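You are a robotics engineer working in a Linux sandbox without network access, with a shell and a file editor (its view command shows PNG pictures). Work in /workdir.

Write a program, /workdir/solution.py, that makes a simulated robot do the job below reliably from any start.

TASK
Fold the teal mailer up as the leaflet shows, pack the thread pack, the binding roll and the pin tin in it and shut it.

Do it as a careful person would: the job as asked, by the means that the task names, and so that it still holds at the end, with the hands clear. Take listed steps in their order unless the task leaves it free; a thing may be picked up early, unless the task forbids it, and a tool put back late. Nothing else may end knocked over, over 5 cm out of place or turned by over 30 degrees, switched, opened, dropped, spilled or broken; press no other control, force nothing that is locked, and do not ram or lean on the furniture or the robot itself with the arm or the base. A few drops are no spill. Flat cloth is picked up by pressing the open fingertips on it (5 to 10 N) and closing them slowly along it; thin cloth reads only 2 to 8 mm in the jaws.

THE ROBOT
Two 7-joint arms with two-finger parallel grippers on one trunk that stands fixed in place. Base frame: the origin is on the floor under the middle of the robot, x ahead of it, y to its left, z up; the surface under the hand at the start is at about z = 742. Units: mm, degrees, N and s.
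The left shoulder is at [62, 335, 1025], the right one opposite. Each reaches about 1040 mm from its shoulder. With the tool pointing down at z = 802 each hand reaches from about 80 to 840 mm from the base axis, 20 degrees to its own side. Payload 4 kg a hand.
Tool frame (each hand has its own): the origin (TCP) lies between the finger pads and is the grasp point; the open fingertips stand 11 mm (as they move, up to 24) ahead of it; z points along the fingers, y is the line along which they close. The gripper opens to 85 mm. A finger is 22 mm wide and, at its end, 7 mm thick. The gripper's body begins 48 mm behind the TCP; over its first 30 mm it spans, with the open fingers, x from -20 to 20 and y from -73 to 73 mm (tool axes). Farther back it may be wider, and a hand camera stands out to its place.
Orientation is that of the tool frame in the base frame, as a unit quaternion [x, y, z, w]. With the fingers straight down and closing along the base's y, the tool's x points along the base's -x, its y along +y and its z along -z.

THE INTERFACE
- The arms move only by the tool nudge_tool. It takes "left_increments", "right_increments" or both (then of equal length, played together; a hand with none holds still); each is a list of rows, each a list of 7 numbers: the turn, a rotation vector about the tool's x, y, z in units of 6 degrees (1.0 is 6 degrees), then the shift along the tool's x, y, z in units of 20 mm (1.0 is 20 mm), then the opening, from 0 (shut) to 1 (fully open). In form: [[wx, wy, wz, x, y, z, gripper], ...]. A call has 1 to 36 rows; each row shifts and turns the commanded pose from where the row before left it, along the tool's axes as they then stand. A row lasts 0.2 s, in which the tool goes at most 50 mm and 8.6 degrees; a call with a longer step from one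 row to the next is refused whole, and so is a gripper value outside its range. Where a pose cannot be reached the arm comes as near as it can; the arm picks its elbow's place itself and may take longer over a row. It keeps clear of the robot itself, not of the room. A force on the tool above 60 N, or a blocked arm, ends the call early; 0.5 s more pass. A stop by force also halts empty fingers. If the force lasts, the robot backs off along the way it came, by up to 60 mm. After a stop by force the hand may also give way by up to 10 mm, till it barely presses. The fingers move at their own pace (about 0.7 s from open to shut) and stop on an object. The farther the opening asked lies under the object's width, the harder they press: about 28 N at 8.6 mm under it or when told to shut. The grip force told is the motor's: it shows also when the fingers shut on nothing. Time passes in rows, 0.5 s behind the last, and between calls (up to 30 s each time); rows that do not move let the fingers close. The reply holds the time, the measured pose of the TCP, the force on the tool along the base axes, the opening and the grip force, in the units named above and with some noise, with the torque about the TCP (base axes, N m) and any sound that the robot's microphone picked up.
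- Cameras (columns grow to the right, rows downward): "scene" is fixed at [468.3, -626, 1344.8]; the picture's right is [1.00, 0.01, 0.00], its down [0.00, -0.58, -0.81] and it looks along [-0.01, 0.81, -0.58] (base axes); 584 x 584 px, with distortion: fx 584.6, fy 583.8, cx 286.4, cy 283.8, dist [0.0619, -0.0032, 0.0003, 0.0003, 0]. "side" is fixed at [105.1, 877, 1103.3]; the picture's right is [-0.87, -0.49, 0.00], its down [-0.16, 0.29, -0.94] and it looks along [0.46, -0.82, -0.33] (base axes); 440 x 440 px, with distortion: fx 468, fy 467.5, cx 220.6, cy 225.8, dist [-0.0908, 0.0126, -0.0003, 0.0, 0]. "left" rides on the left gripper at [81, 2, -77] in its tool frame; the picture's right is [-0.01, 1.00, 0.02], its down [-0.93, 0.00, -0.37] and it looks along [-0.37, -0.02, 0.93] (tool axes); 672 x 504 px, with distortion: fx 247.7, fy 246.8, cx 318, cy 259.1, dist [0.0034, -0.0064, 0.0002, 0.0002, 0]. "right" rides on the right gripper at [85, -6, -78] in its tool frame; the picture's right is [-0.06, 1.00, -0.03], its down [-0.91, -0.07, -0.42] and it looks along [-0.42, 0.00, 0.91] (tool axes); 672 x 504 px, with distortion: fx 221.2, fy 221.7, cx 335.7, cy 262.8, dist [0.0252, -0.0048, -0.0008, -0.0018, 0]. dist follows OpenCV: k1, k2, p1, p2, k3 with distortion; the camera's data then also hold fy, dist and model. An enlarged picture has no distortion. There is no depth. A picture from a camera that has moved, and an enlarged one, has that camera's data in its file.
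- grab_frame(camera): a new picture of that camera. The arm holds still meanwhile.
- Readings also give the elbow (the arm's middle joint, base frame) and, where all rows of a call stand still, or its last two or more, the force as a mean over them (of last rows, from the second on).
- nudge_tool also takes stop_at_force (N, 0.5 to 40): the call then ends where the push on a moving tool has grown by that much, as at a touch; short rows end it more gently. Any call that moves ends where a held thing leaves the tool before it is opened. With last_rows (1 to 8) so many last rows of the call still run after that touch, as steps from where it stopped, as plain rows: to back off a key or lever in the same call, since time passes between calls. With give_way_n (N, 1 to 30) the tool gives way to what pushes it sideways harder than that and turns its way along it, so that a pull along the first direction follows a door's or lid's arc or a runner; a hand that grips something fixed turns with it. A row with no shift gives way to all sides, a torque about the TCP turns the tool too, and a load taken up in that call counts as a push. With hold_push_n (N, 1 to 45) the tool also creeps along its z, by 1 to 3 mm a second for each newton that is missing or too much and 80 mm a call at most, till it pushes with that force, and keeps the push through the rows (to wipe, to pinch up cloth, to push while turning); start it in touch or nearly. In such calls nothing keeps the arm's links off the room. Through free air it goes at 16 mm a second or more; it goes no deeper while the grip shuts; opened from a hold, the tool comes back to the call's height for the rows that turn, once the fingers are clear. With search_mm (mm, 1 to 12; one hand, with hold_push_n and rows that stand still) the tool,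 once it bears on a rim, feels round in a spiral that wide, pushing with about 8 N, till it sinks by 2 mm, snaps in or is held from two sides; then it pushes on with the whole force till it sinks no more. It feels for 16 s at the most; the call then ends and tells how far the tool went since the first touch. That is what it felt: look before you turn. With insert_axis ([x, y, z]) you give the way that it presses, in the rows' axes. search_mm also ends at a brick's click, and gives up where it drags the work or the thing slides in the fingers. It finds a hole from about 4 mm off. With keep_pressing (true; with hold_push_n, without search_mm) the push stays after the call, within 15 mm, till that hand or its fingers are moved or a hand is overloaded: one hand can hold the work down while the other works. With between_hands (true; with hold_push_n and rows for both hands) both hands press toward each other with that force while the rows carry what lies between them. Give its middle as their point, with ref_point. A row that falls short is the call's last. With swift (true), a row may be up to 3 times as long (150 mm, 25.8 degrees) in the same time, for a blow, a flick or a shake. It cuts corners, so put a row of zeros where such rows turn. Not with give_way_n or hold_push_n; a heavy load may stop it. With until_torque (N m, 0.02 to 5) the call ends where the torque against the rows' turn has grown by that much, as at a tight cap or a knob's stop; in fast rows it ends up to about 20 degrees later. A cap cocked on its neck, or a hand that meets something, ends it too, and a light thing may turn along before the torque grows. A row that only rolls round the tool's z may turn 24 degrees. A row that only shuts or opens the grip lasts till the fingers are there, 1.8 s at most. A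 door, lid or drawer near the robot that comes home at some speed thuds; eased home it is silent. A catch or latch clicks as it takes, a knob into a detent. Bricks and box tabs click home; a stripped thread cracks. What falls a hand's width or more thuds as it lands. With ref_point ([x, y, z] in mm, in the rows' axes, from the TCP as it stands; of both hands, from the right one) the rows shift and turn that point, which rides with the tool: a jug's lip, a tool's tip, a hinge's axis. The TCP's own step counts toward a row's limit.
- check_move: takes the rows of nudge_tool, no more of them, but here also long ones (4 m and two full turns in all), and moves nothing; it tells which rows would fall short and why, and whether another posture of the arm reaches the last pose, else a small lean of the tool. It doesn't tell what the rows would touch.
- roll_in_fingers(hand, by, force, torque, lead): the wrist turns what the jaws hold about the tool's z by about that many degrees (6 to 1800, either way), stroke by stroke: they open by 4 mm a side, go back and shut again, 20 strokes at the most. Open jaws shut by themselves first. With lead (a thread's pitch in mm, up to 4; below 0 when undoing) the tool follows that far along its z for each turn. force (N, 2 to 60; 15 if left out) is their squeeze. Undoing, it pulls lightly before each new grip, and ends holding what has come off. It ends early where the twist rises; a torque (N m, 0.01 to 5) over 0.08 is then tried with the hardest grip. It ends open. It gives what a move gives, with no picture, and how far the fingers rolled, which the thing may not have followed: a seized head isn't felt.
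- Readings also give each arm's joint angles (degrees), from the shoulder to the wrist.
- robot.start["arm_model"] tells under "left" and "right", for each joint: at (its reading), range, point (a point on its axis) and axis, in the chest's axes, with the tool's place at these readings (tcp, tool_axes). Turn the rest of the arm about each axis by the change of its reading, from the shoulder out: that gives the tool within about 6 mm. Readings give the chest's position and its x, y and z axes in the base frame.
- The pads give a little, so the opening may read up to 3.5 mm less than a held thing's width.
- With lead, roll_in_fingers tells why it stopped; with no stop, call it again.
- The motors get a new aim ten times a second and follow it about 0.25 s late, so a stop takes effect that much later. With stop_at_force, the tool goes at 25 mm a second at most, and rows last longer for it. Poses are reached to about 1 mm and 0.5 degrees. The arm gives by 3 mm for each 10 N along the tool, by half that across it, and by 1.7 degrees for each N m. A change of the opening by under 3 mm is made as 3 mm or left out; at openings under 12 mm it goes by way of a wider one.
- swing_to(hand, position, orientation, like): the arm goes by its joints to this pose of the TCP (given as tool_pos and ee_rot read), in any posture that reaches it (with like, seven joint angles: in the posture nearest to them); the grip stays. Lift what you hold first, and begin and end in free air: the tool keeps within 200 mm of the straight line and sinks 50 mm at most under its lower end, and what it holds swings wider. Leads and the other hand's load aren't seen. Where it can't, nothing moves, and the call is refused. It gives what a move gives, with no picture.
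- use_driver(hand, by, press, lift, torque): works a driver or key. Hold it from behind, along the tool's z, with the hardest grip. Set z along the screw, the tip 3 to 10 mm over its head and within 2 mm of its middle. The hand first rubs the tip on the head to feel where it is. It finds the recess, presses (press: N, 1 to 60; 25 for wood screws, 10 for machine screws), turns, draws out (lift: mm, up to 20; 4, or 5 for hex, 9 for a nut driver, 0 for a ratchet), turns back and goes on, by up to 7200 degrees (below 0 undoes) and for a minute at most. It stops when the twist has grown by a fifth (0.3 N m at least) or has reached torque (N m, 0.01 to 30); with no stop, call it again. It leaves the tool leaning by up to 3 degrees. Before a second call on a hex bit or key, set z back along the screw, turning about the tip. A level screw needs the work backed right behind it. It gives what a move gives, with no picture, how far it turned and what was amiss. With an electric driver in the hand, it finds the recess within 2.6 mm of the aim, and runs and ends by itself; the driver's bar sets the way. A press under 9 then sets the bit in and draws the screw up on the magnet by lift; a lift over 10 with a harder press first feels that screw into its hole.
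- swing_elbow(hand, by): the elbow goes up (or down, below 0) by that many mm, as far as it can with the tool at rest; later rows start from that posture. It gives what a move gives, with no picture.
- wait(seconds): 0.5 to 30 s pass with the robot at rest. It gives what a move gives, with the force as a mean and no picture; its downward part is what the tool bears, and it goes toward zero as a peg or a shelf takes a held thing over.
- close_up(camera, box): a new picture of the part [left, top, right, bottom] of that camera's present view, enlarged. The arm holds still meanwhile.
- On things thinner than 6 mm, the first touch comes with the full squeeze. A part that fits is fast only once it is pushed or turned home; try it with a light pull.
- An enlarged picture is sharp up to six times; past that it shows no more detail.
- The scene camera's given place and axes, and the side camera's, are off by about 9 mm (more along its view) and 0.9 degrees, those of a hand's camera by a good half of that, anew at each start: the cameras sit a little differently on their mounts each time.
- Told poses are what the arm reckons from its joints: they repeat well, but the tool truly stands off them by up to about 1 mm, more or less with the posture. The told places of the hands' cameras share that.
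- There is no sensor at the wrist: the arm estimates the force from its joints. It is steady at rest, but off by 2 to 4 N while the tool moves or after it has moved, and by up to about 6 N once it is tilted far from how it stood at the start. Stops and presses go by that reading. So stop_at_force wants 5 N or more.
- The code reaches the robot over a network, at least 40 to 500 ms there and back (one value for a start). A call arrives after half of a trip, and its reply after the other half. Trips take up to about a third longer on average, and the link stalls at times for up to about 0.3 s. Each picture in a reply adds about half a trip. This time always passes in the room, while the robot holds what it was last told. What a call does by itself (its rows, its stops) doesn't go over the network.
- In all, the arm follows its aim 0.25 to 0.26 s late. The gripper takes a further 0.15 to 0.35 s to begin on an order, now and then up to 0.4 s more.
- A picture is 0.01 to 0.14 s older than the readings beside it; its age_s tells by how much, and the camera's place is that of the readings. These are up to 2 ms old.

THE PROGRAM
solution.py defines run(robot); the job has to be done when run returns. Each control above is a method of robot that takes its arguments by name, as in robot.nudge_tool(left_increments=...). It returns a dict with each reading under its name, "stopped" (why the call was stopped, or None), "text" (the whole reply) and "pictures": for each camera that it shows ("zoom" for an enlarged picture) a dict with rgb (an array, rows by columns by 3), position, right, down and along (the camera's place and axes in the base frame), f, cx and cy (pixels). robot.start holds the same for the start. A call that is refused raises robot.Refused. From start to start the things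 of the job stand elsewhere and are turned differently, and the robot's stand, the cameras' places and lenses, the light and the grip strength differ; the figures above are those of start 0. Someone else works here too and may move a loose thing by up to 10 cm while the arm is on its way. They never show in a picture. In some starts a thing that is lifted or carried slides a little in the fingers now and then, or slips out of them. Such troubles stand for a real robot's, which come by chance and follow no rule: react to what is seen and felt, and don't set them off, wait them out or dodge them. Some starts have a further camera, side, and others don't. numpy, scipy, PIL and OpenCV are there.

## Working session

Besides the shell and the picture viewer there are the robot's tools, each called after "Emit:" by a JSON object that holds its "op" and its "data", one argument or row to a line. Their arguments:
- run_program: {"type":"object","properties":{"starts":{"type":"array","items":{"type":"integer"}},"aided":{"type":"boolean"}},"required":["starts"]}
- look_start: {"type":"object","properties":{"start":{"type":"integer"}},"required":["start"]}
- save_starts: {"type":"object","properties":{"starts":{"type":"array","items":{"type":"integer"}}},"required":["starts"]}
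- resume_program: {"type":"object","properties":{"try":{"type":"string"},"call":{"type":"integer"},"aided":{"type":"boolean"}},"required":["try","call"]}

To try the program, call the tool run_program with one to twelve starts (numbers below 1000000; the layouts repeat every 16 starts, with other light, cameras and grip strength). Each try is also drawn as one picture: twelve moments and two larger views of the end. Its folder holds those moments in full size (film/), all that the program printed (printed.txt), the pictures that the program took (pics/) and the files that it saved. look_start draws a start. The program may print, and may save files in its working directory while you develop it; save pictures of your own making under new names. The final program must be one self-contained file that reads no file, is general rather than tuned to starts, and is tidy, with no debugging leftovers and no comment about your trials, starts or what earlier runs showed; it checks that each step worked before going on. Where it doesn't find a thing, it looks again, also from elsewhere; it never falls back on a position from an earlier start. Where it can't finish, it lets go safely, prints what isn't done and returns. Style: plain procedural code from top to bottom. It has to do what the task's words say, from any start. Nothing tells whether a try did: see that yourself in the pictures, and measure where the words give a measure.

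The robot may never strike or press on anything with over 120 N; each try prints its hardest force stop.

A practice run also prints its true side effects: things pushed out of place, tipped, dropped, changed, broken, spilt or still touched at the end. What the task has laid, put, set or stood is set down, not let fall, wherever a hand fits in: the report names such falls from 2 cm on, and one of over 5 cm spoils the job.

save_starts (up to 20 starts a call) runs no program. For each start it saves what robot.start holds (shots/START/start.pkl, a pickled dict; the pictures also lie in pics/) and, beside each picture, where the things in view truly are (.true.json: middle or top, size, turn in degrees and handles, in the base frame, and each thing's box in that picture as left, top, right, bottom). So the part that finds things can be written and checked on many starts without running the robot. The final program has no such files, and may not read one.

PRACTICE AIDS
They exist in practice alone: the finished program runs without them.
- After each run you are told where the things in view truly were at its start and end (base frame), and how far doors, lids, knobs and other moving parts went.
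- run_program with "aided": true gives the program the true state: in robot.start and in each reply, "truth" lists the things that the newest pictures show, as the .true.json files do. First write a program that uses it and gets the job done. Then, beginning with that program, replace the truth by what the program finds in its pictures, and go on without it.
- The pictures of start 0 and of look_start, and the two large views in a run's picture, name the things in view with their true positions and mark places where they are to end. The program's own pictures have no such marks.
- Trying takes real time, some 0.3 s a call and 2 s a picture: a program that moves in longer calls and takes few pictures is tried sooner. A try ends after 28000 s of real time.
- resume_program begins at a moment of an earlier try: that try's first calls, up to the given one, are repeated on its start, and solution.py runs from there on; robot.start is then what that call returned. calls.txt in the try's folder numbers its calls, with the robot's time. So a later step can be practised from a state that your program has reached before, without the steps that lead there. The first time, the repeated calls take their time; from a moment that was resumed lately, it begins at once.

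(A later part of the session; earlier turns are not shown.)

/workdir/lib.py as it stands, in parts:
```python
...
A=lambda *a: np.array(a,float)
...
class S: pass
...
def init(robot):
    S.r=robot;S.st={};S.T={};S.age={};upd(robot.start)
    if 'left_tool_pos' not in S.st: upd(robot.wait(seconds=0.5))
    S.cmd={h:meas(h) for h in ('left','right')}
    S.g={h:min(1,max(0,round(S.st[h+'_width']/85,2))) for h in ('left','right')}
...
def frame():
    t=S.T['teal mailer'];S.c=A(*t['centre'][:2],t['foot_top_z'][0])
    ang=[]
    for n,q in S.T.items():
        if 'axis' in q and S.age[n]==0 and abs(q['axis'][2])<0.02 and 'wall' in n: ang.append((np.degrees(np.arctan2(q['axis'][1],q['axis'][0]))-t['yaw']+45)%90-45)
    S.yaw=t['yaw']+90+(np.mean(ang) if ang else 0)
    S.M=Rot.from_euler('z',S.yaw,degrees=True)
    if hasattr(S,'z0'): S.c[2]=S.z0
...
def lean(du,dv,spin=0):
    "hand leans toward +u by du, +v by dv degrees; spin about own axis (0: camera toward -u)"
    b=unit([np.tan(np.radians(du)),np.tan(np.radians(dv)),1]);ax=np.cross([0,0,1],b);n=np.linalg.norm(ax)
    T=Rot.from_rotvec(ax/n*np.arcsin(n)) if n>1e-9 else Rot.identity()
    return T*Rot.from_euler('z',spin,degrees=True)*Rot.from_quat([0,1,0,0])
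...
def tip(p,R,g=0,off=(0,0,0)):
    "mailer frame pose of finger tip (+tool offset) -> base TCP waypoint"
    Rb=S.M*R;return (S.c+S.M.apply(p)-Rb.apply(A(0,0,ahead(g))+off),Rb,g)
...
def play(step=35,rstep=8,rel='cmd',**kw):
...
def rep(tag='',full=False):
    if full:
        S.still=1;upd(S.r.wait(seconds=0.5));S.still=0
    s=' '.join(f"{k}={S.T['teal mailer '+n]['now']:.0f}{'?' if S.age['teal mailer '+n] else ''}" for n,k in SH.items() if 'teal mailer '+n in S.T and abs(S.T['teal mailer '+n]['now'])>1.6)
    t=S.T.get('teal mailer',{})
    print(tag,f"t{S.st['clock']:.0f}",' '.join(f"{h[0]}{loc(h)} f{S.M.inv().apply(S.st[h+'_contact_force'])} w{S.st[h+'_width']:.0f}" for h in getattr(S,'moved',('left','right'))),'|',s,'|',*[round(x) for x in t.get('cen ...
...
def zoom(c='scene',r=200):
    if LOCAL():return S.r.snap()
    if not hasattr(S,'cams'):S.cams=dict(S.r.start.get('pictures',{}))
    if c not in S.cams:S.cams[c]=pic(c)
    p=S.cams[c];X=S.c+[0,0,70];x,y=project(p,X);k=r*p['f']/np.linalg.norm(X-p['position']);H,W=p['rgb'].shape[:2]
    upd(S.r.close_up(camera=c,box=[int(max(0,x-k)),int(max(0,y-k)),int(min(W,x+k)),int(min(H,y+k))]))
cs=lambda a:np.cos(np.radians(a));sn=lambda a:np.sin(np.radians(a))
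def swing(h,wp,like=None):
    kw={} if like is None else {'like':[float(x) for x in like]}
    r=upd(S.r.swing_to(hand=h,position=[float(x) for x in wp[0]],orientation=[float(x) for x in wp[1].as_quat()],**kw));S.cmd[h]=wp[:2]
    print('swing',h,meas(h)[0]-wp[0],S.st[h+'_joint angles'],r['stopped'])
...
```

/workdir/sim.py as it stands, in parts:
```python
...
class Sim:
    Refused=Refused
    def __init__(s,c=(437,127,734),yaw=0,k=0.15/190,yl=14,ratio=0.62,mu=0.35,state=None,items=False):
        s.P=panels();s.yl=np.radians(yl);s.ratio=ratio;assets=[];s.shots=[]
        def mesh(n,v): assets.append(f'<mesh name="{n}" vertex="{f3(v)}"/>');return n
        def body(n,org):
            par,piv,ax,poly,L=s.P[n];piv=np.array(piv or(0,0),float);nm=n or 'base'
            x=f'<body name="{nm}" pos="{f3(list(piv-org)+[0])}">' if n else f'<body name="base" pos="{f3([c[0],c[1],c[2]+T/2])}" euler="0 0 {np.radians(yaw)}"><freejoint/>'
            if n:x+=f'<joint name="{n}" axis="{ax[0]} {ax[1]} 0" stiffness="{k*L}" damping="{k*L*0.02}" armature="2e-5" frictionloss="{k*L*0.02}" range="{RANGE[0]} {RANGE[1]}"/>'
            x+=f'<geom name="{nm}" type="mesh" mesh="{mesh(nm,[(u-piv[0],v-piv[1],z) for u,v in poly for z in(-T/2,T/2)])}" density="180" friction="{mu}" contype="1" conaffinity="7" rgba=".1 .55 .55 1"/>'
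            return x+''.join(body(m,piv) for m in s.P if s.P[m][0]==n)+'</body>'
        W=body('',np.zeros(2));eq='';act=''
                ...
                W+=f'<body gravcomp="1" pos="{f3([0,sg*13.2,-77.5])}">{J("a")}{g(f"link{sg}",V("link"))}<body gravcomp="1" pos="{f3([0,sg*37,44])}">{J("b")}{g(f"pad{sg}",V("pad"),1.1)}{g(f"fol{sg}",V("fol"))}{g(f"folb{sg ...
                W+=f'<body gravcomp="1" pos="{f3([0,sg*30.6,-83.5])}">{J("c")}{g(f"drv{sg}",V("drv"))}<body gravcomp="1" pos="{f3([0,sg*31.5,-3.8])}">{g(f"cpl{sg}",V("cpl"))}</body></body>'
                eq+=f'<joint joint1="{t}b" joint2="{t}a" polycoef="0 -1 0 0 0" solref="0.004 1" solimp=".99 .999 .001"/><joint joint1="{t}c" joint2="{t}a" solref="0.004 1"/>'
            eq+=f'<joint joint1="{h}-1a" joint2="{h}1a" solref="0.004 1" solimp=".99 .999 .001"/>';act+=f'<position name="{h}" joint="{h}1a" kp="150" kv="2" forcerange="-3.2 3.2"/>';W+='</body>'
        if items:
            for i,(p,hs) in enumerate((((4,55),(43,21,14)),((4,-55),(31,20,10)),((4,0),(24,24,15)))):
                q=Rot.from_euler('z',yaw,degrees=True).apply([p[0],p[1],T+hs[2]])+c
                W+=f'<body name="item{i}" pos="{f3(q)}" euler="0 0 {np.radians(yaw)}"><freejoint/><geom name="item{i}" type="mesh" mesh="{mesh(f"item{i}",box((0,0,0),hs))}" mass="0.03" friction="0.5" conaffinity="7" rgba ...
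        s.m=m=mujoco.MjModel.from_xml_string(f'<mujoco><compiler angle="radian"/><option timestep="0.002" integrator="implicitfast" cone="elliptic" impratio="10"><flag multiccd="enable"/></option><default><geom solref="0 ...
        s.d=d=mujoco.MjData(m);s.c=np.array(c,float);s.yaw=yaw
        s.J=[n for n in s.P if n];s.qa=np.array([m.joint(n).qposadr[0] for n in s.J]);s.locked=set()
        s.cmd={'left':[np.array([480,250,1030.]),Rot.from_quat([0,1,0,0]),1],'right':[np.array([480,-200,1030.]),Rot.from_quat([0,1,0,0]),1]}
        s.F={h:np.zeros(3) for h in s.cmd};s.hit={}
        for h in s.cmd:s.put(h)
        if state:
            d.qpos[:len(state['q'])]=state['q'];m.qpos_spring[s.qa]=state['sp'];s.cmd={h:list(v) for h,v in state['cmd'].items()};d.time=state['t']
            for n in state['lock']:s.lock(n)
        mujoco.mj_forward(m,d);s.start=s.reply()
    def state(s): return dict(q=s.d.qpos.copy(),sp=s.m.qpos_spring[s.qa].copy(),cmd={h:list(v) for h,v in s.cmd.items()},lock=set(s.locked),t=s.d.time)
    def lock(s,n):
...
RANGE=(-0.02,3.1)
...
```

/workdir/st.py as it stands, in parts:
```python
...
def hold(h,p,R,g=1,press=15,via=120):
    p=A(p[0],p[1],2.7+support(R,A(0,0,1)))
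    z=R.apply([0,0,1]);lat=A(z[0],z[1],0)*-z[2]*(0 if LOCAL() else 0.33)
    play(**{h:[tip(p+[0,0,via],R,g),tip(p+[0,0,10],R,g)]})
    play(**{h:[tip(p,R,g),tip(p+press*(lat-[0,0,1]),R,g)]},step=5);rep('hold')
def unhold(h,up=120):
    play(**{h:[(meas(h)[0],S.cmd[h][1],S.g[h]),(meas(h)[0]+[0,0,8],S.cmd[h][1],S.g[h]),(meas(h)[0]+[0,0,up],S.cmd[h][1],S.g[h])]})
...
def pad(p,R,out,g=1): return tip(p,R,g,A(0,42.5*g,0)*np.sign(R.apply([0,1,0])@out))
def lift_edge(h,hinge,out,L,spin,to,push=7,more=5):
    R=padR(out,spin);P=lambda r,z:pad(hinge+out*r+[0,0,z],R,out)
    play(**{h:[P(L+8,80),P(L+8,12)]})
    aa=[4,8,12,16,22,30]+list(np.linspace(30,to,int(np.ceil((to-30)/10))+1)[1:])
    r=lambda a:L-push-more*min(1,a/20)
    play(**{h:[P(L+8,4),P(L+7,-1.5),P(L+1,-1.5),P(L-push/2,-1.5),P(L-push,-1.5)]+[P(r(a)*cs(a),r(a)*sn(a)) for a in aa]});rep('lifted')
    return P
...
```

Emit:
{"op": "run_program", "data": {
  "starts": [9],
  "aided": true
}}

```text
start 9: the program ran to its end; ended at 173 s after 77 calls; force stops 0; side effects: kit is still touched; picture: runs/015_start9/film.png
truly, at the start (base frame, mm): teal mailer middle [437.0, 127.0, 735.0], turned -90.0 degrees; thread pack middle [554.0, -288.0, 750.0], turned -147.0 degrees; teal mailer inside top [441.0, 127.0, 737.0], turned -90.0 degrees; binding roll middle [571.0, -364.0, 752.0], turned -133.0 degrees; pin tin middle [522.0, -218.0, 748.0], turned -62.0 degrees; teal mailer back wall middle [526.0, 128.0, 735.0], turned to -0.0 degrees (shut 90.0, open 0.0); teal mailer right back ear middle [524.0, 7.0, 735.0], turned to 0.0 degrees (shut 90.0, open 0.0); order tray middle [567.0, -289.0, 740.0], turned -164.0 degrees; teal mailer lid middle [612.0, 128.0, 735.0], turned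 to -0.0 degrees (shut 90.0, open 0.0); teal mailer right lid wing middle [614.0, 19.0, 735.0], turned to 0.0 degrees (shut 90.0, open 0.0); teal mailer right outer wall middle [437.0, -1.0, 735.0], turned to -0.0 degrees (shut 90.0, open 0.0); teal mailer right wall top middle [437.0, -34.0, 735.0], turned to 0.0 degrees (shut 90.0, open 0.0); teal mailer tuck flap middle [696.0, 128.0, 735.0], turned to -0.0 degrees (shut 90.0, open 0.0); teal mailer left back ear middle [524.0, 249.0, 735.0], turned to 0.0 degrees (shut 90.0, open 0.0); teal mailer right inner wall middle [437.0, -66.0, 735.0], turned to 0.0 degrees (shut 90.0, open 0.0); teal mailer left lid wing middle [613.0, 237.0, 735.0], turned to 0.0 degrees (shut 90.0, open 0.0)
truly, at the end (base frame, mm): teal mailer middle [429.0, 130.0, 735.0], turned -86.0 degrees; thread pack middle [554.0, -288.0, 750.0], turned -147.0 degrees; teal mailer inside top [433.0, 131.0, 737.0], turned -86.0 degrees; binding roll middle [571.0, -364.0, 752.0], turned -133.0 degrees; pin tin middle [522.0, -218.0, 748.0], turned -62.0 degrees; teal mailer front wall middle [341.0, 125.0, 735.0], turned to 0.0 degrees (shut 90.0, open 0.0); teal mailer back wall middle [517.0, 136.0, 735.0], turned to 0.0 degrees (shut 90.0, open 0.0); teal mailer left front ear middle [334.0, 245.0, 735.0], turned to 0.1 degrees (shut 90.0, open 0.0); teal mailer right back ear middle [524.0, 15.0, 735.0], turned to 0.1 degrees (shut 90.0, open 0.0); teal mailer right outer wall middle [437.0, 3.0, 735.0], turned to 0.0 degrees (shut 90.0, open 0.0); teal mailer left outer wall middle [420.0, 258.0, 735.0], turned to 0.0 degrees (shut 90.0, open 0.0); teal mailer lid middle [604.0, 142.0, 735.0], turned to -0.0 degrees (shut 90.0, open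 0.0); teal mailer left back ear middle [508.0, 257.0, 735.0], turned to 0.2 degrees (shut 90.0, open 0.0); teal mailer right wall top middle [439.0, -30.0, 735.0], turned to -0.0 degrees (shut 90.0, open 0.0); teal mailer right front ear middle [350.0, 4.0, 735.0], turned to 0.0 degrees (shut 90.0, open 0.0); teal mailer left wall top middle [418.0, 291.0, 735.0], turned to 0.0 degrees (shut 90.0, open 0.0)
truly, parts that move: teal mailer back wall turns from 90 (shut) to 0 (open) degrees: -0 at the start, -0 to -0 on the way, 0 at the end; teal mailer right back ear turns from 90 (shut) to 0 (open) degrees: 0 at the start, 0 to 0.1 on the way, 0.1 at the end; teal mailer lid turns from 90 (shut) to 0 (open) degrees: -0 at the start, -0 to -0 on the way, -0 at the end; teal mailer right lid wing turns from 90 (shut) to 0 (open) degrees: 0 at the start, 0 to 0 on the way, 0 at the end; teal mailer right outer wall turns from 90 (shut) to 0 (open) degrees: -0 at the start, -0 to 0.1 on the way, 0 at the end; teal mailer right wall top turns from 90 (shut) to 0 (open) degrees: 0 at the start, 0 to 0 on the way, -0 at the end; teal mailer tuck flap turns from 90 (shut) to 0 (open) degrees: -0 at the start, -0 to -0 on the way, -0 at the end; teal mailer left back ear turns from 90 (shut) to 0 (open) degrees: 0 at the start, 0 to 0.2 on the way, 0.2 at the end
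```

```bash
cd /workdir && ./last
```

```text
/workdir/runs/015_start9
swing right [ 0.2  0.1 -0.6] [27.4, 29.6, -29.3, 91.0, 15.6, 63.8, 29.4] None
swing left [-0.1  0.   0.5] [-37.6, 27.9, -21.3, 108.6, -32.0, 62.3, 127.0] None
hold t14 l[34.8 -0.3  8.1] f[-6.   4.2 31.5] w0 |  | 437 127 735 -90 0
r pad 4 1.5 8 -> 0 f [-1.  1.  1.] rot [ 0.  -0.1 -0.1] w 50.8
r pad 4 5 13 -> 10 f [-8.  1. -3.] rot [-0.2  0.6  0.2] w 52.0
r pad 12 5 13 -> 10 f [-9.  1. -1.] rot [-0.1  0.6  0.4] w 52.0
r pad 6 10 18 -> 10 f [-13.  -1.  -2.] rot [-0.4  1.   0.4] w 52.8
hold t40 l[35.1 -0.3  8. ] f[-6.2  5.1 30.9] w0 |  | 432 124 735 -87 0
r pinch 0 14 0 -> 10 f [-4. -5. 21.] rot [-0.  -1.5  0.2] w 56.8
r pad 4 1.5 8 -> 10 f [-6.  2. -3.] rot [-0.3  0.4  0.1] w 52.0
r pad 4 5 13 -> 10 f [-9. -0. -2.] rot [-0.3  0.9  0.2] w 51.6
r pad 12 5 13 -> 10 f [-10.   1.  -2.] rot [-0.2  0.6  0.5] w 51.6
r pad 6 10 18 -> 10 f [-11.  -1.  -1.] rot [-0.3  0.7  0.5] w 52.4
r pinch 0 14 0 -> 10 f [-6. -4. 21.] rot [-0.1 -1.3  0.4] w 56.8
r side 0 4 13 -> 10 f [-10.   2.  -1.] rot [-0.1  1.   0.2] w 25.6
   off right [-10.6  -2.2  -3.1] 1.3 [31.4, 54.4, -45.0, 96.8, 50.6, 50.5, 87.4]
r side 3 8 18 -> 9 f [-12.  -0.  -2.] rot [-0.2  1.3 -0.2] w 25.6
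hold t85 l[34.7  0.1  8. ] f[-5.2  5.3 31.4] w0 |  | 431 119 735 -82 0
r side 0 4 13 -> 10 f [-7. -2. -2.] rot [-0.3  0.9 -0.1] w 25.6
r side 3 8 18 -> 10 f [-12.   1.  -1.] rot [-0.4  1.1  0.1] w 25.6
hold t107 r[34.8  0.7  8.5] f[-5.8 -6.1 25.9] w0 |  | 440 119 735 -79 0
l pad 4 1.5 8 -> 0 f [-1. -2. -1.] rot [-0.   0.1 -0. ] w 51.6
l pad 4 5 13 -> 10 f [-10.  -1.  -1.] rot [ 0.2  0.6 -0.3] w 50.8
hold t122 r[34.4  1.1  8.6] f[-5.3 -6.9 27. ] w0 |  | 434 121 735 -80 0
l pad 12 5 13 -> 10 f [-7.  3. -1.] rot [ 0.4  0.5 -0.2] w 50.8
l pad 6 10 18 -> 11 f [-12.  -1.  -3.] rot [ 0.4  1.  -0.4] w 52.8
hold t138 r[34.   0.8  8.4] f[-4.2 -9.4 29.1] w0 |  | 430 124 735 -83 0
l pinch 0 14 0 -> 10 f [-6.  3. 26.] rot [-0.2 -1.8 -0.3] w 58.0
l pad 4 1.5 8 -> 0 f [-0. -0.  2.] rot [ 0.1  0.1 -0. ] w 51.2
l pad 4 5 13 -> 11 f [-11.   1.  -3.] rot [ 0.1  0.9 -0.2] w 50.8
l pad 12 5 13 -> 10 f [-13.   2.  -2.] rot [ 0.5  0.8 -0.3] w 51.2
l pad 6 10 18 -> 11 f [-14.  -0.  -2.] rot [ 0.6  1.3 -0.6] w 52.8
   off right [10.2  1.8 14.2] 2.0 [1.6, 69.3, -49.9, 89.5, 10.8, 26.1, 65.4]
hold t167 r[34.1  0.8  8.6] f[-5.1 -7.4 28.6] w0 |  | 429 130 735 -86 0
l pinch 0 14 0 -> 10 f [-6.  2. 27.] rot [-0.  -1.5 -0.2] w 58.4
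```

```bash
cd /workdir
python3 - <<'E'
s=open('st.py').read()
a=s.index("def lift_edge");b=s.index("def stA")
s=s[:a]+'''def lift_edge(h,hinge,out,L,spin,to,push=14,down=6,g=0.6):
    R=lean(6*out[0],6*out[1],spin);P=lambda r,z:pad(hinge+out*r+[0,0,z],R,out,g)
    play(**{h:[P(L+8,80),P(L+8,15)]})
    aa=[0,4,8,12,16,22,30]+list(np.linspace(30,to,int(np.ceil((to-30)/10))+1)[1:])
    play(**{h:[P(L+8,4),P(L+7,-down),P(L+1,-down),P(L-push/2,-down),P(L-push,-down),P(L-push,-down)]+[P(np.interp(a,[0,30,80],[L,L,L-14])*cs(a)-np.interp(a,[0,30,80],[push,push,0]),np.interp(a,[0,30,80],[L,L-5,L-14])*sn(a)) for a in aa]});rep('lifted')
    return P
'''+s[b:]
open('st.py','w').write(s)
E
cat > e1.py <<'E'
def run(robot):
    init(robot);frame();S.c0=S.c
    swing('right',tip(A(-60,-120,200),lean(0,0,-90),1),[30,30,0,90,0,60,0])
    swing('left',tip(A(40,100,200),lean(25,0,180),1),[20,40,0,70,0,70,0])
    hold('left',(42,-10),lean(25,0,180),g=1,press=16);frame()
    P=lift_edge('right',A(-59,-25,0),A(-1,0,0),59.5,-90,95);zoom('side',200)
    play(right=[P(20,42),P(50,35),P(60,100)]);rep('',1)
    unhold('left',100);play(left=[tip(A(0,190,120),lean(0,30,90),1)]);frame();hold('left',(0,195),lean(0,35,90),press=14);frame()
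    out=A(-1,0,0);R=lean(-6,0,-90);P=lambda r,z:pad(A(-59,-25,0)+out*r+[0,0,z],R,out,0.4)
    W=lambda a,r=46:P(r*cs(a)+1.35*sn(a),1.35+r*sn(a)-1.35*cs(a))
    play(right=[P(60,100),P(55,30)])
    for pk in (130,142,154,166):
        play(right=[W(a) for a in np.linspace(45,pk,11)]);rep('peak',1)
        if pk>150:zoom('side',200)
        play(right=[W(a) for a in np.linspace(pk,70,7)]+[W(60,50)]);rep('rest',1)
    play(right=[P(40,100),P(-10,100)]);rep('',1)
    R=lean(0,0,-90);P=lambda r,z:pad(A(-59,-25,0)+out*r+[0,0,z],R,-out,0.4)
    W=lambda a,r=46:P(r*cs(a)-1.35*sn(a),1.35+r*sn(a)+1.35*cs(a))
    play(right=[P(-15,100),P(-15,45)])
    for pk in (70,50,30,10):
        play(right=[W(a) for a in np.linspace(100,pk,8)]);rep('peak',1)
        play(right=[W(a) for a in np.linspace(pk,90,7)]);rep('rest',1)
E
./mk st.py e1.py;./loc - 'exec(open("e1.py").read());run(r)' | cut -c1-200| head -12
```

```text
swing right [ 0.  0. -0.] [0, 0, 0, 0, 0, 0, 0] None
swing left [ 0.  0. -0.] [0, 0, 0, 0, 0, 0, 0] None
hold t4 l[ 42.  -10.    7.2] f[-0.4 -0.  32.9] w86 |  | 437 127 735 -90 0
lifted t11 r[-32.3 -25.1  62.5] f[-4.2 -0.2 30.3] w52 | F=87 | 442 127 735 -90 0
 t12 r[-93.6 -25.  102.7] f[ 0.  0. -0.] w51 | F=45 | 441 127 735 -90 0
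hold t20 l[  0.2 194.7   8.5] f[ 0.4 -0.8 28.2] w85 | F=45 | 442 127 735 -90 0
peak t24 r[-14.9 -25.1  40.2] f[-2.6 -0.2  2.1] w34 | F=105 | 459 129 735 -85 0
rest t27 r[-68.3 -25.   45.8] f[0. 0. 0.] w34 | F=60 | 464 131 735 -84 0
peak t30 r[ -8.  -25.6  32.8] f[-2.7 -1.1  0.6] w34 | F=91 | 474 133 735 -82 0
rest t33 r[-68.2 -25.   45.9] f[0.1 0.  0.2] w34 | F=54 | 476 134 735 -81 0
peak t36 r[ -1.8 -25.2  24.5] f[-1.  -0.5  0. ] w34 | F=84 | 482 136 735 -79 0
rest t39 r[-69.1 -25.3  47.2] f[-1.8 -0.7  3.1] w34 | F=53 | 484 137 735 -79 0
```

Emit:
{"op": "run_program", "data": {
  "starts": [9,4],
  "aided": true
}}

```text
start 9: the program ran to its end; ended at 114 s after 51 calls; force stops 0; side effects: kit left inner is still touched; picture: runs/016_start9/film.png
truly, at the start (base frame, mm): teal mailer middle [437.0, 127.0, 735.0], turned -90.0 degrees; thread pack middle [554.0, -288.0, 750.0], turned -147.0 degrees; teal mailer inside top [441.0, 127.0, 737.0], turned -90.0 degrees; binding roll middle [571.0, -364.0, 752.0], turned -133.0 degrees; pin tin middle [522.0, -218.0, 748.0], turned -62.0 degrees; teal mailer back wall middle [526.0, 128.0, 735.0], turned to -0.0 degrees (shut 90.0, open 0.0); teal mailer right back ear middle [524.0, 7.0, 735.0], turned to 0.0 degrees (shut 90.0, open 0.0); order tray middle [567.0, -289.0, 740.0], turned -164.0 degrees; teal mailer lid middle [612.0, 128.0, 735.0], turned to -0.0 degrees (shut 90.0, open 0.0); teal mailer right lid wing middle [614.0, 19.0, 735.0], turned to 0.0 degrees (shut 90.0, open 0.0); teal mailer right outer wall middle [437.0, -1.0, 735.0], turned to -0.0 degrees (shut 90.0, open 0.0); teal mailer right wall top middle [437.0, -34.0, 735.0], turned to 0.0 degrees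 (shut 90.0, open 0.0); teal mailer tuck flap middle [696.0, 128.0, 735.0], turned to -0.0 degrees (shut 90.0, open 0.0); teal mailer left back ear middle [524.0, 249.0, 735.0], turned to 0.0 degrees (shut 90.0, open 0.0); teal mailer right inner wall middle [437.0, -66.0, 735.0], turned to 0.0 degrees (shut 90.0, open 0.0); teal mailer left lid wing middle [613.0, 237.0, 735.0], turned to 0.0 degrees (shut 90.0, open 0.0)
truly, at the end (base frame, mm): teal mailer middle [445.0, 126.0, 735.0], turned -89.0 degrees; thread pack middle [554.0, -288.0, 750.0], turned -147.0 degrees; teal mailer inside top [449.0, 126.0, 737.0], turned -89.0 degrees; binding roll middle [571.0, -364.0, 752.0], turned -133.0 degrees; pin tin middle [522.0, -218.0, 748.0], turned -62.0 degrees; teal mailer left inner wall middle [442.0, 319.0, 735.0], turned to 0.2 degrees (shut 90.0, open 0.0); teal mailer left wall top middle [442.0, 287.0, 735.0], turned to -0.2 degrees (shut 90.0, open 0.0); teal mailer front wall middle [362.0, 125.0, 753.0], turned to 36.7 degrees (shut 90.0, open 0.0); teal mailer left outer wall middle [443.0, 254.0, 735.0], turned to -0.0 degrees (shut 90.0, open 0.0); teal mailer right front ear middle [364.0, 4.0, 751.0], turned to -3.4 degrees (shut 90.0, open 0.0); teal mailer left front ear middle [361.0, 246.0, 751.0], turned to -3.4 degrees (shut 90.0, open 0.0); teal mailer left back ear middle [530.0, 249.0, 735.0], turned to 0.1 degrees (shut 90.0, open 0.0); teal mailer right outer wall middle [447.0, -2.0, 735.0], turned to 0.0 degrees (shut 90.0, open 0.0); teal mailer right wall top middle [447.0, -35.0, 735.0], turned to 0.0 degrees (shut 90.0, open 0.0); teal mailer back wall middle [533.0, 128.0, 735.0], turned to -0.0 degrees (shut 90.0, open 0.0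); teal mailer right inner wall middle [448.0, -67.0, 735.0], turned to -0.0 degrees (shut 90.0, open 0.0)
truly, parts that move: teal mailer back wall turns from 90 (shut) to 0 (open) degrees: -0 at the start, -0 to -0 on the way, -0 at the end; teal mailer right back ear turns from 90 (shut) to 0 (open) degrees: 0 at the start, 0 to 0.1 on the way, 0.1 at the end; teal mailer lid turns from 90 (shut) to 0 (open) degrees: -0 at the start, -0 to -0 on the way, 0 at the end; teal mailer right lid wing turns from 90 (shut) to 0 (open) degrees: 0 at the start, 0 to 0 on the way, 0 at the end; teal mailer right outer wall turns from 90 (shut) to 0 (open) degrees: -0 at the start, -0 to 0.9 on the way, 0 at the end; teal mailer right wall top turns from 90 (shut) to 0 (open) degrees: 0 at the start, 0 to 0 on the way, 0 at the end; teal mailer tuck flap turns from 90 (shut) to 0 (open) degrees: -0 at the start, -0 to -0 on the way, -0 at the end; teal mailer left back ear turns from 90 (shut) to 0 (open) degrees: 0 at the start, 0 to 0.1 on the way, 0.1 at the end

start 4: the program ran to its end; ended at 97 s after 51 calls; force stops 0; side effects: kit left inner is still touched; picture: runs/016_start4/film.png
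truly, at the start (base frame, mm): teal mailer middle [395.0, 230.0, 749.0], turned -90.0 degrees; thread pack middle [518.0, -163.0, 765.0], turned 132.0 degrees; teal mailer inside top [399.0, 230.0, 751.0], turned -90.0 degrees; binding roll middle [540.0, -265.0, 766.0], turned 70.0 degrees; pin tin middle [510.0, -61.0, 761.0], turned -174.0 degrees; teal mailer back wall middle [483.0, 231.0, 749.0], turned to -0.0 degrees (shut 90.0, open 0.0); teal mailer lid middle [570.0, 232.0, 749.0], turned to -0.0 degrees (shut 90.0, open 0.0); teal mailer left back ear middle [481.0, 352.0, 749.0], turned to 0.0 degrees (shut 90.0, open 0.0); teal mailer right back ear middle [483.0, 110.0, 749.0], turned to 0.0 degrees (shut 90.0, open 0.0); teal mailer left lid wing middle [571.0, 340.0, 749.0], turned to 0.0 degrees (shut 90.0, open 0.0); teal mailer right lid wing middle [572.0, 123.0, 749.0], turned to 0.0 degrees (shut 90.0, open 0.0); teal mailer left outer wall middle [394.0, 358.0, 749.0], turned to -0.0 degrees (shut 90.0, open 0.0); order tray middle [530.0, -163.0, 754.0], turned -166.0 degrees; teal mailer right outer wall middle [395.0, 102.0, 749.0], turned to -0.0 degrees (shut 90.0, open 0.0); teal mailer tuck flap middle [653.0, 232.0, 749.0], turned to -0.0 degrees (shut 90.0, open 0.0); teal mailer left wall top middle [394.0, 391.0, 749.0], turned to 0.0 degrees (shut 90.0, open 0.0)
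truly, at the end (base frame, mm): teal mailer middle [403.0, 230.0, 749.0], turned -89.0 degrees; thread pack middle [518.0, -163.0, 765.0], turned 132.0 degrees; teal mailer inside top [407.0, 230.0, 751.0], turned -89.0 degrees; binding roll middle [540.0, -265.0, 766.0], turned 70.0 degrees; pin tin middle [510.0, -61.0, 761.0], turned -174.0 degrees; teal mailer left inner wall middle [400.0, 423.0, 749.0], turned to 0.2 degrees (shut 90.0, open 0.0); teal mailer left wall top middle [400.0, 391.0, 749.0], turned to -0.2 degrees (shut 90.0, open 0.0); teal mailer front wall middle [321.0, 229.0, 767.0], turned to 38.3 degrees (shut 90.0, open 0.0); teal mailer left outer wall middle [401.0, 358.0, 749.0], turned to 0.0 degrees (shut 90.0, open 0.0); teal mailer right front ear middle [322.0, 108.0, 765.0], turned to -3.6 degrees (shut 90.0, open 0.0); teal mailer left front ear middle [319.0, 350.0, 765.0], turned to -3.6 degrees (shut 90.0, open 0.0); teal mailer left back ear middle [488.0, 352.0, 749.0], turned to 0.1 degrees (shut 90.0, open 0.0); teal mailer right outer wall middle [404.0, 102.0, 749.0], turned to 0.0 degrees (shut 90.0, open 0.0); teal mailer right wall top middle [405.0, 69.0, 749.0], turned to 0.0 degrees (shut 90.0, open 0.0); teal mailer back wall middle [491.0, 231.0, 749.0], turned to -0.0 degrees (shut 90.0, open 0.0); teal mailer right inner wall middle [405.0, 37.0, 749.0], turned to -0.0 degrees (shut 90.0, open 0.0)
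truly, parts that move: teal mailer back wall turns from 90 (shut) to 0 (open) degrees: -0 at the start, -0 to -0 on the way, -0 at the end; teal mailer lid turns from 90 (shut) to 0 (open) degrees: -0 at the start, -0 to -0 on the way, -0 at the end; teal mailer left back ear turns from 90 (shut) to 0 (open) degrees: 0 at the start, 0 to 0.2 on the way, 0.1 at the end; teal mailer right back ear turns from 90 (shut) to 0 (open) degrees: 0 at the start, 0 to 0.1 on the way, 0.1 at the end; teal mailer left lid wing turns from 90 (shut) to 0 (open) degrees: 0 at the start, 0 to 0 on the way, 0 at the end; teal mailer right lid wing turns from 90 (shut) to 0 (open) degrees: 0 at the start, 0 to 0 on the way, 0 at the end; teal mailer left outer wall turns from 90 (shut) to 0 (open) degrees: -0 at the start, -0 to 0.8 on the way, 0 at the end; teal mailer right outer wall turns from 90 (shut) to 0 (open) degrees: -0 at the start, -0 to 0.8 on the way, 0 at the end
```

```bash
cd /workdir && for d in runs/016*; do D=$d ./last; done
```

```text
runs/016_start4
swing right [ 0.4  0.3 -0.4] [45.7, 34.3, -20.4, 77.7, 11.8, 70.1, 23.8] None
swing left [-0.1 -0.   0. ] [1.3, 32.8, 2.8, 83.6, -1.2, 88.7, 1.3] None
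hold t19 l[ 41.9 -10.1   6.5] f[-8.3  1.9 32.1] w86 |  | 395 230 749 -90 0
lifted t25 r[-33.  -24.4  48.4] f[-4.7  1.3  2.8] w52 | F=83 | 402 230 749 -89 0
 t28 r[-94.1 -25.4 103.2] f[0.1 0.5 0.4] w51 | F=40 | 402 230 749 -89 0
hold t36 l[  0.1 194.9   7.9] f[-3.7  1.5 33.4] w86 | F=40 | 401 230 749 -90 0
peak t41 r[-15.3 -24.1  42.2] f[-1.2  1.9  3. ] w35 | F=123 | 403 230 749 -89 0
rest t44 r[-68.7 -25.6  46.3] f[1.2 2.6 1.7] w34 | F=65 | 403 230 749 -89 0
peak t48 r[ -6.9 -24.9  35.9] f[-1.2  1.2  5.3] w35 | F=135 | 403 230 749 -89 0
rest t52 r[-68.2 -25.7  46.1] f[1.  0.7 2.6] w34 | F=73 | 403 230 749 -89 0
peak t55 r[ -3.  -24.6  31.7] f[-5.   0.   9.4] w36 | F=142 lfe=-10 rfe=-10 | 403 230 749 -89 0
rest t60 r[-68.8 -25.2  46.5] f[ 0.1  0.9 -0.4] w34 | F=79 | 403 230 749 -89 0
peak t64 r[ -0.8 -23.7  28.2] f[-5.9 -7.  19.7] w36 | F=146 lfe=-20 rfe=-20 | 403 230 749 -89 0
rest t68 r[-68.9 -24.6  46.5] f[1.1 0.5 1.2] w35 | F=84 lfe=-7 rfe=-7 | 403 230 749 -89 0
 t71 r[-32.3 -24.8 102.6] f[-0.4  1.5  2.2] w35 | F=84 lfe=-7 rfe=-7 | 403 230 749 -89 0
peak t75 r[-90.1 -25.1  45.4] f[-0.  -0.1  2.4] w35 | F=70 lfe=-7 rfe=-7 | 403 230 749 -89 0
rest t78 r[-74.4 -25.2  48.4] f[0.2 0.4 0.9] w35 | F=70 lfe=-7 rfe=-7 | 403 230 749 -89 0
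peak t81 r[-103.8  -25.2   38.5] f[ 2.3  2.7 -0.7] w35 | F=52 lfe=-6 rfe=-6 | 403 230 749 -89 0
rest t84 r[-74.6 -24.7  48. ] f[0.3 1.1 2.1] w35 | F=67 lfe=-6 rfe=-6 | 403 230 749 -89 0
peak t88 r[-114.5  -24.8   26.6] f[1.3 0.7 1.7] w35 | F=32 lfe=-3 rfe=-3 | 403 230 749 -89 0
rest t91 r[-74.3 -24.9  47.7] f[-0.2  0.4  1.2] w35 | F=58 lfe=-5 rfe=-5 | 403 230 749 -89 0
peak t94 r[-120.9  -24.6   12.3] f[2.  0.2 2.4] w35 | F=13 | 403 230 749 -89 0
rest t97 r[-74.9 -24.6  48.1] f[-0.5  2.1 -0.6] w35 | F=38 lfe=-4 rfe=-4 | 403 230 749 -89 0

runs/016_start9
swing right [ 0.2  0.1 -0.6] [27.4, 29.6, -29.3, 91.0, 15.6, 63.8, 29.4] None
swing left [ 0.2 -0.3  0.1] [6.3, 40.8, -7.9, 72.0, -0.4, 91.9, -13.4] None
hold t20 l[ 42.1 -10.2   6.5] f[-4.8  1.8 29.3] w86 |  | 437 127 735 -90 0
lifted t27 r[-33.6 -24.4  60.5] f[-8.2 -5.4 23.8] w53 | F=80 | 444 126 735 -89 0
 t31 r[-94.4 -24.8 102.7] f[-0.8  1.4 -0.5] w51 | F=44 | 444 126 735 -89 0
hold t40 l[  0.2 195.1   8. ] f[-4.6  1.4 32.1] w86 | F=44 | 443 126 735 -90 0
peak t47 r[-12.9 -24.9  42.1] f[-4.8  0.6  5.4] w34 | F=124 | 445 126 735 -89 0
rest t52 r[-68.3 -25.1  45.7] f[1.4 1.2 1.2] w34 | F=67 | 445 126 735 -89 0
peak t57 r[ -6.4 -24.7  35.3] f[-3.1  0.9  6.7] w34 | F=136 | 445 126 735 -89 0
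rest t60 r[-68.6 -24.8  46.1] f[0.3 0.6 3.1] w34 | F=76 | 445 126 735 -89 0
peak t65 r[ -2.4 -25.1  30.6] f[-6.1 -2.  13.9] w35 | F=143 lfe=-12 rfe=-12 | 445 126 735 -89 0
rest t70 r[-67.9 -25.2  45.8] f[1.1 2.2 0.6] w34 | F=82 lfe=-2 rfe=-2 | 445 126 735 -89 0
peak t74 r[ -0.9 -24.5  27.3] f[-10.   -4.9  24. ] w36 | F=147 lfe=-21 rfe=-21 | 445 126 735 -89 0
rest t79 r[-68.2 -25.5  46. ] f[1.8 0.9 1.6] w34 | F=86 lfe=-10 rfe=-10 | 445 126 735 -89 0
 t82 r[-32.8 -25.4 102. ] f[-0.5  0.8  2.2] w34 | F=86 lfe=-10 rfe=-10 | 445 126 735 -89 0
peak t87 r[-90.7 -25.4  45.3] f[ 1.4 -0.   1. ] w34 | F=68 lfe=-10 rfe=-10 | 445 126 735 -89 0
rest t91 r[-75.  -24.7  47.7] f[-1.6  1.7  1.5] w34 | F=68 lfe=-10 rfe=-10 | 445 126 735 -89 0
peak t95 r[-104.1  -25.1   37.9] f[ 0.8 -0.3  2.8] w34 | F=50 lfe=-6 rfe=-6 | 445 126 735 -89 0
rest t99 r[-75.  -25.3  47.6] f[-1.   0.5  2.5] w34 | F=68 lfe=-6 rfe=-6 | 445 126 735 -89 0
peak t103 r[-115.   -24.9   26.1] f[1.3 0.4 1.3] w34 | F=31 lfe=-3 rfe=-3 | 445 126 735 -89 0
rest t106 r[-74.9 -25.   47.6] f[-0.1  2.1  1.7] w34 | F=56 lfe=-6 rfe=-6 | 445 126 735 -89 0
peak t110 r[-120.9  -24.8   11.1] f[2.  1.9 4. ] w34 | F=11 | 445 126 735 -89 0
rest t114 r[-74.7 -24.8  47.6] f[-1.3  1.6  0.7] w34 | F=37 lfe=-3 rfe=-3 | 445 126 735 -89 0
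```

```bash
cd /workdir
python3 - <<'E'
s=open('sim.py').read()
s=s.replace("k=0.15/190,yl=14,ratio=0.62","k=0.17/190,yl=1.0,ratio=0.62")
s=s.replace('stiffness="{k*L}" damping="{k*L*0.02}" armature="2e-5" frictionloss="{k*L*0.02}" range="{RANGE[0]} {RANGE[1]}"','stiffness="{k*L/0.3}" damping="{k*L*0.02}" armature="4e-5" frictionloss="{k*L*0.13}" solreffriction="0.004 1" solimpfriction=".9999 .9999 .001" range="{RANGE[0]} {RANGE[1] if "top" not in n and "inner" not in n else RANGE[2]}"')
s=s.replace("s.yl=np.radians(yl)","s.yl=yl")
s=s.replace("s.locked=set()\n","s.locked=set();s.ty=np.array([k*s.P[n][4] for n in s.J]);s.pm=np.zeros(len(s.J));s.ji=[m.joint(n).id for n in s.J]\n",1)
s=s.replace("d.time=state['t']","d.time=state['t'];s.pm=state['pm'];plastic(m.qpos_spring[s.qa],d.qpos[s.qa],s)").replace("t=s.d.time)","t=s.d.time,pm=s.pm.copy())")
s=s[:s.index("RANGE=(")]+'''RANGE=(-0.5,3.1,3.1)
def plastic(rest,q,s):
    s.pm=np.maximum(s.pm,abs(rest));e=np.minimum(np.radians(17)+0.8*s.pm,np.radians(70))*s.yl
    s.m.jnt_stiffness[s.ji]=s.ty/e
    return np.clip(rest,q-e,q+e/2)
'''
s=s.replace('<option timestep="0.002" integrator="implicitfast" cone="elliptic" impratio="10">','<option timestep="0.002" integrator="implicitfast" cone="elliptic" impratio="10" noslip_iterations="2">')
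open('sim.py','w').write(s)
E
./loc - 'exec(open("e1.py").read());run(r)' | cut -c1-150
```

```text
swing right [ 0.  0. -0.] [0, 0, 0, 0, 0, 0, 0] None
swing left [ 0.  0. -0.] [0, 0, 0, 0, 0, 0, 0] None
hold t4 l[ 42.  -10.    7.2] f[-0.3 -0.1 33. ] w85 |  | 437 127 735 -90 0
lifted t11 r[-32.8 -25.1  62.4] f[-5.2 -0.3 30.2] w52 | F=87 | 441 127 735 -90 0
 t12 r[-93.6 -25.  102.7] f[ 0.  0. -0.] w51 | F=42 | 441 127 735 -90 0
hold t20 l[ -0.1 195.    8.6] f[-0.2 -0.2 28.3] w85 | F=42 | 441 127 735 -90 0
peak t24 r[-15.4 -25.7  39.5] f[-3.7 -1.5  0.6] w34 | F=87 | 469 133 735 -83 0
rest t27 r[-68.3 -25.   45.8] f[0. 0. 0.] w34 | F=50 | 470 134 735 -82 0
peak t30 r[ -6.7 -25.   32.5] f[-0. -0.  0.] w34 | F=46 | 470 134 735 -83 0
rest t33 r[-68.3 -25.   45.8] f[0. 0. 0.] w34 | F=46 | 470 134 735 -83 0
peak t36 r[ -1.3 -25.   24.5] f[-0. -0.  0.] w34 | F=46 | 470 134 735 -83 0
rest t39 r[-68.3 -25.   45.8] f[0. 0. 0.] w34 | F=46 | 471 134 735 -83 0
peak t42 r[  2.2 -25.   15.6] f[-0.  0.  0.] w34 | F=46 | 471 134 735 -83 0
rest t45 r[-68.3 -25.   45.8] f[0. 0. 0.] w34 | F=46 | 471 134 735 -83 0
 t46 r[-32.1 -25.  101.8] f[-0. -0. -0.] w34 | F=46 | 471 134 735 -83 0
peak t50 r[-90.5 -25.   45. ] f[0. 0. 0.] w34 | F=46 | 471 134 735 -83 0
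rest t52 r[-74.7 -25.   47.3] f[-0.  0. -0.] w34 | F=46 | 471 134 735 -84 0
peak t55 r[-104.5  -25.    37.5] f[0. 0. 0.] w34 | F=45 | 471 134 735 -84 0
rest t57 r[-74.6 -25.   47.4] f[ 0. -0.  0.] w34 | F=49 | 475 135 735 -83 0
peak t60 r[-115.2  -25.    25.5] f[0. 0. 0.] w34 | F=48 | 475 135 735 -83 0
rest t62 r[-74.8 -25.   47.5] f[-0.3  0.1  0.3] w34 | F=50 | 479 135 735 -82 0
peak t65 r[-121.1  -25.    10.7] f[ 0. -0.  0.] w34 | F=48 | 479 135 735 -82 0
rest t67 r[-74.7 -25.   47.3] f[-0.  0. -0.] w34 | F=47 | 478 135 735 -82 0
```

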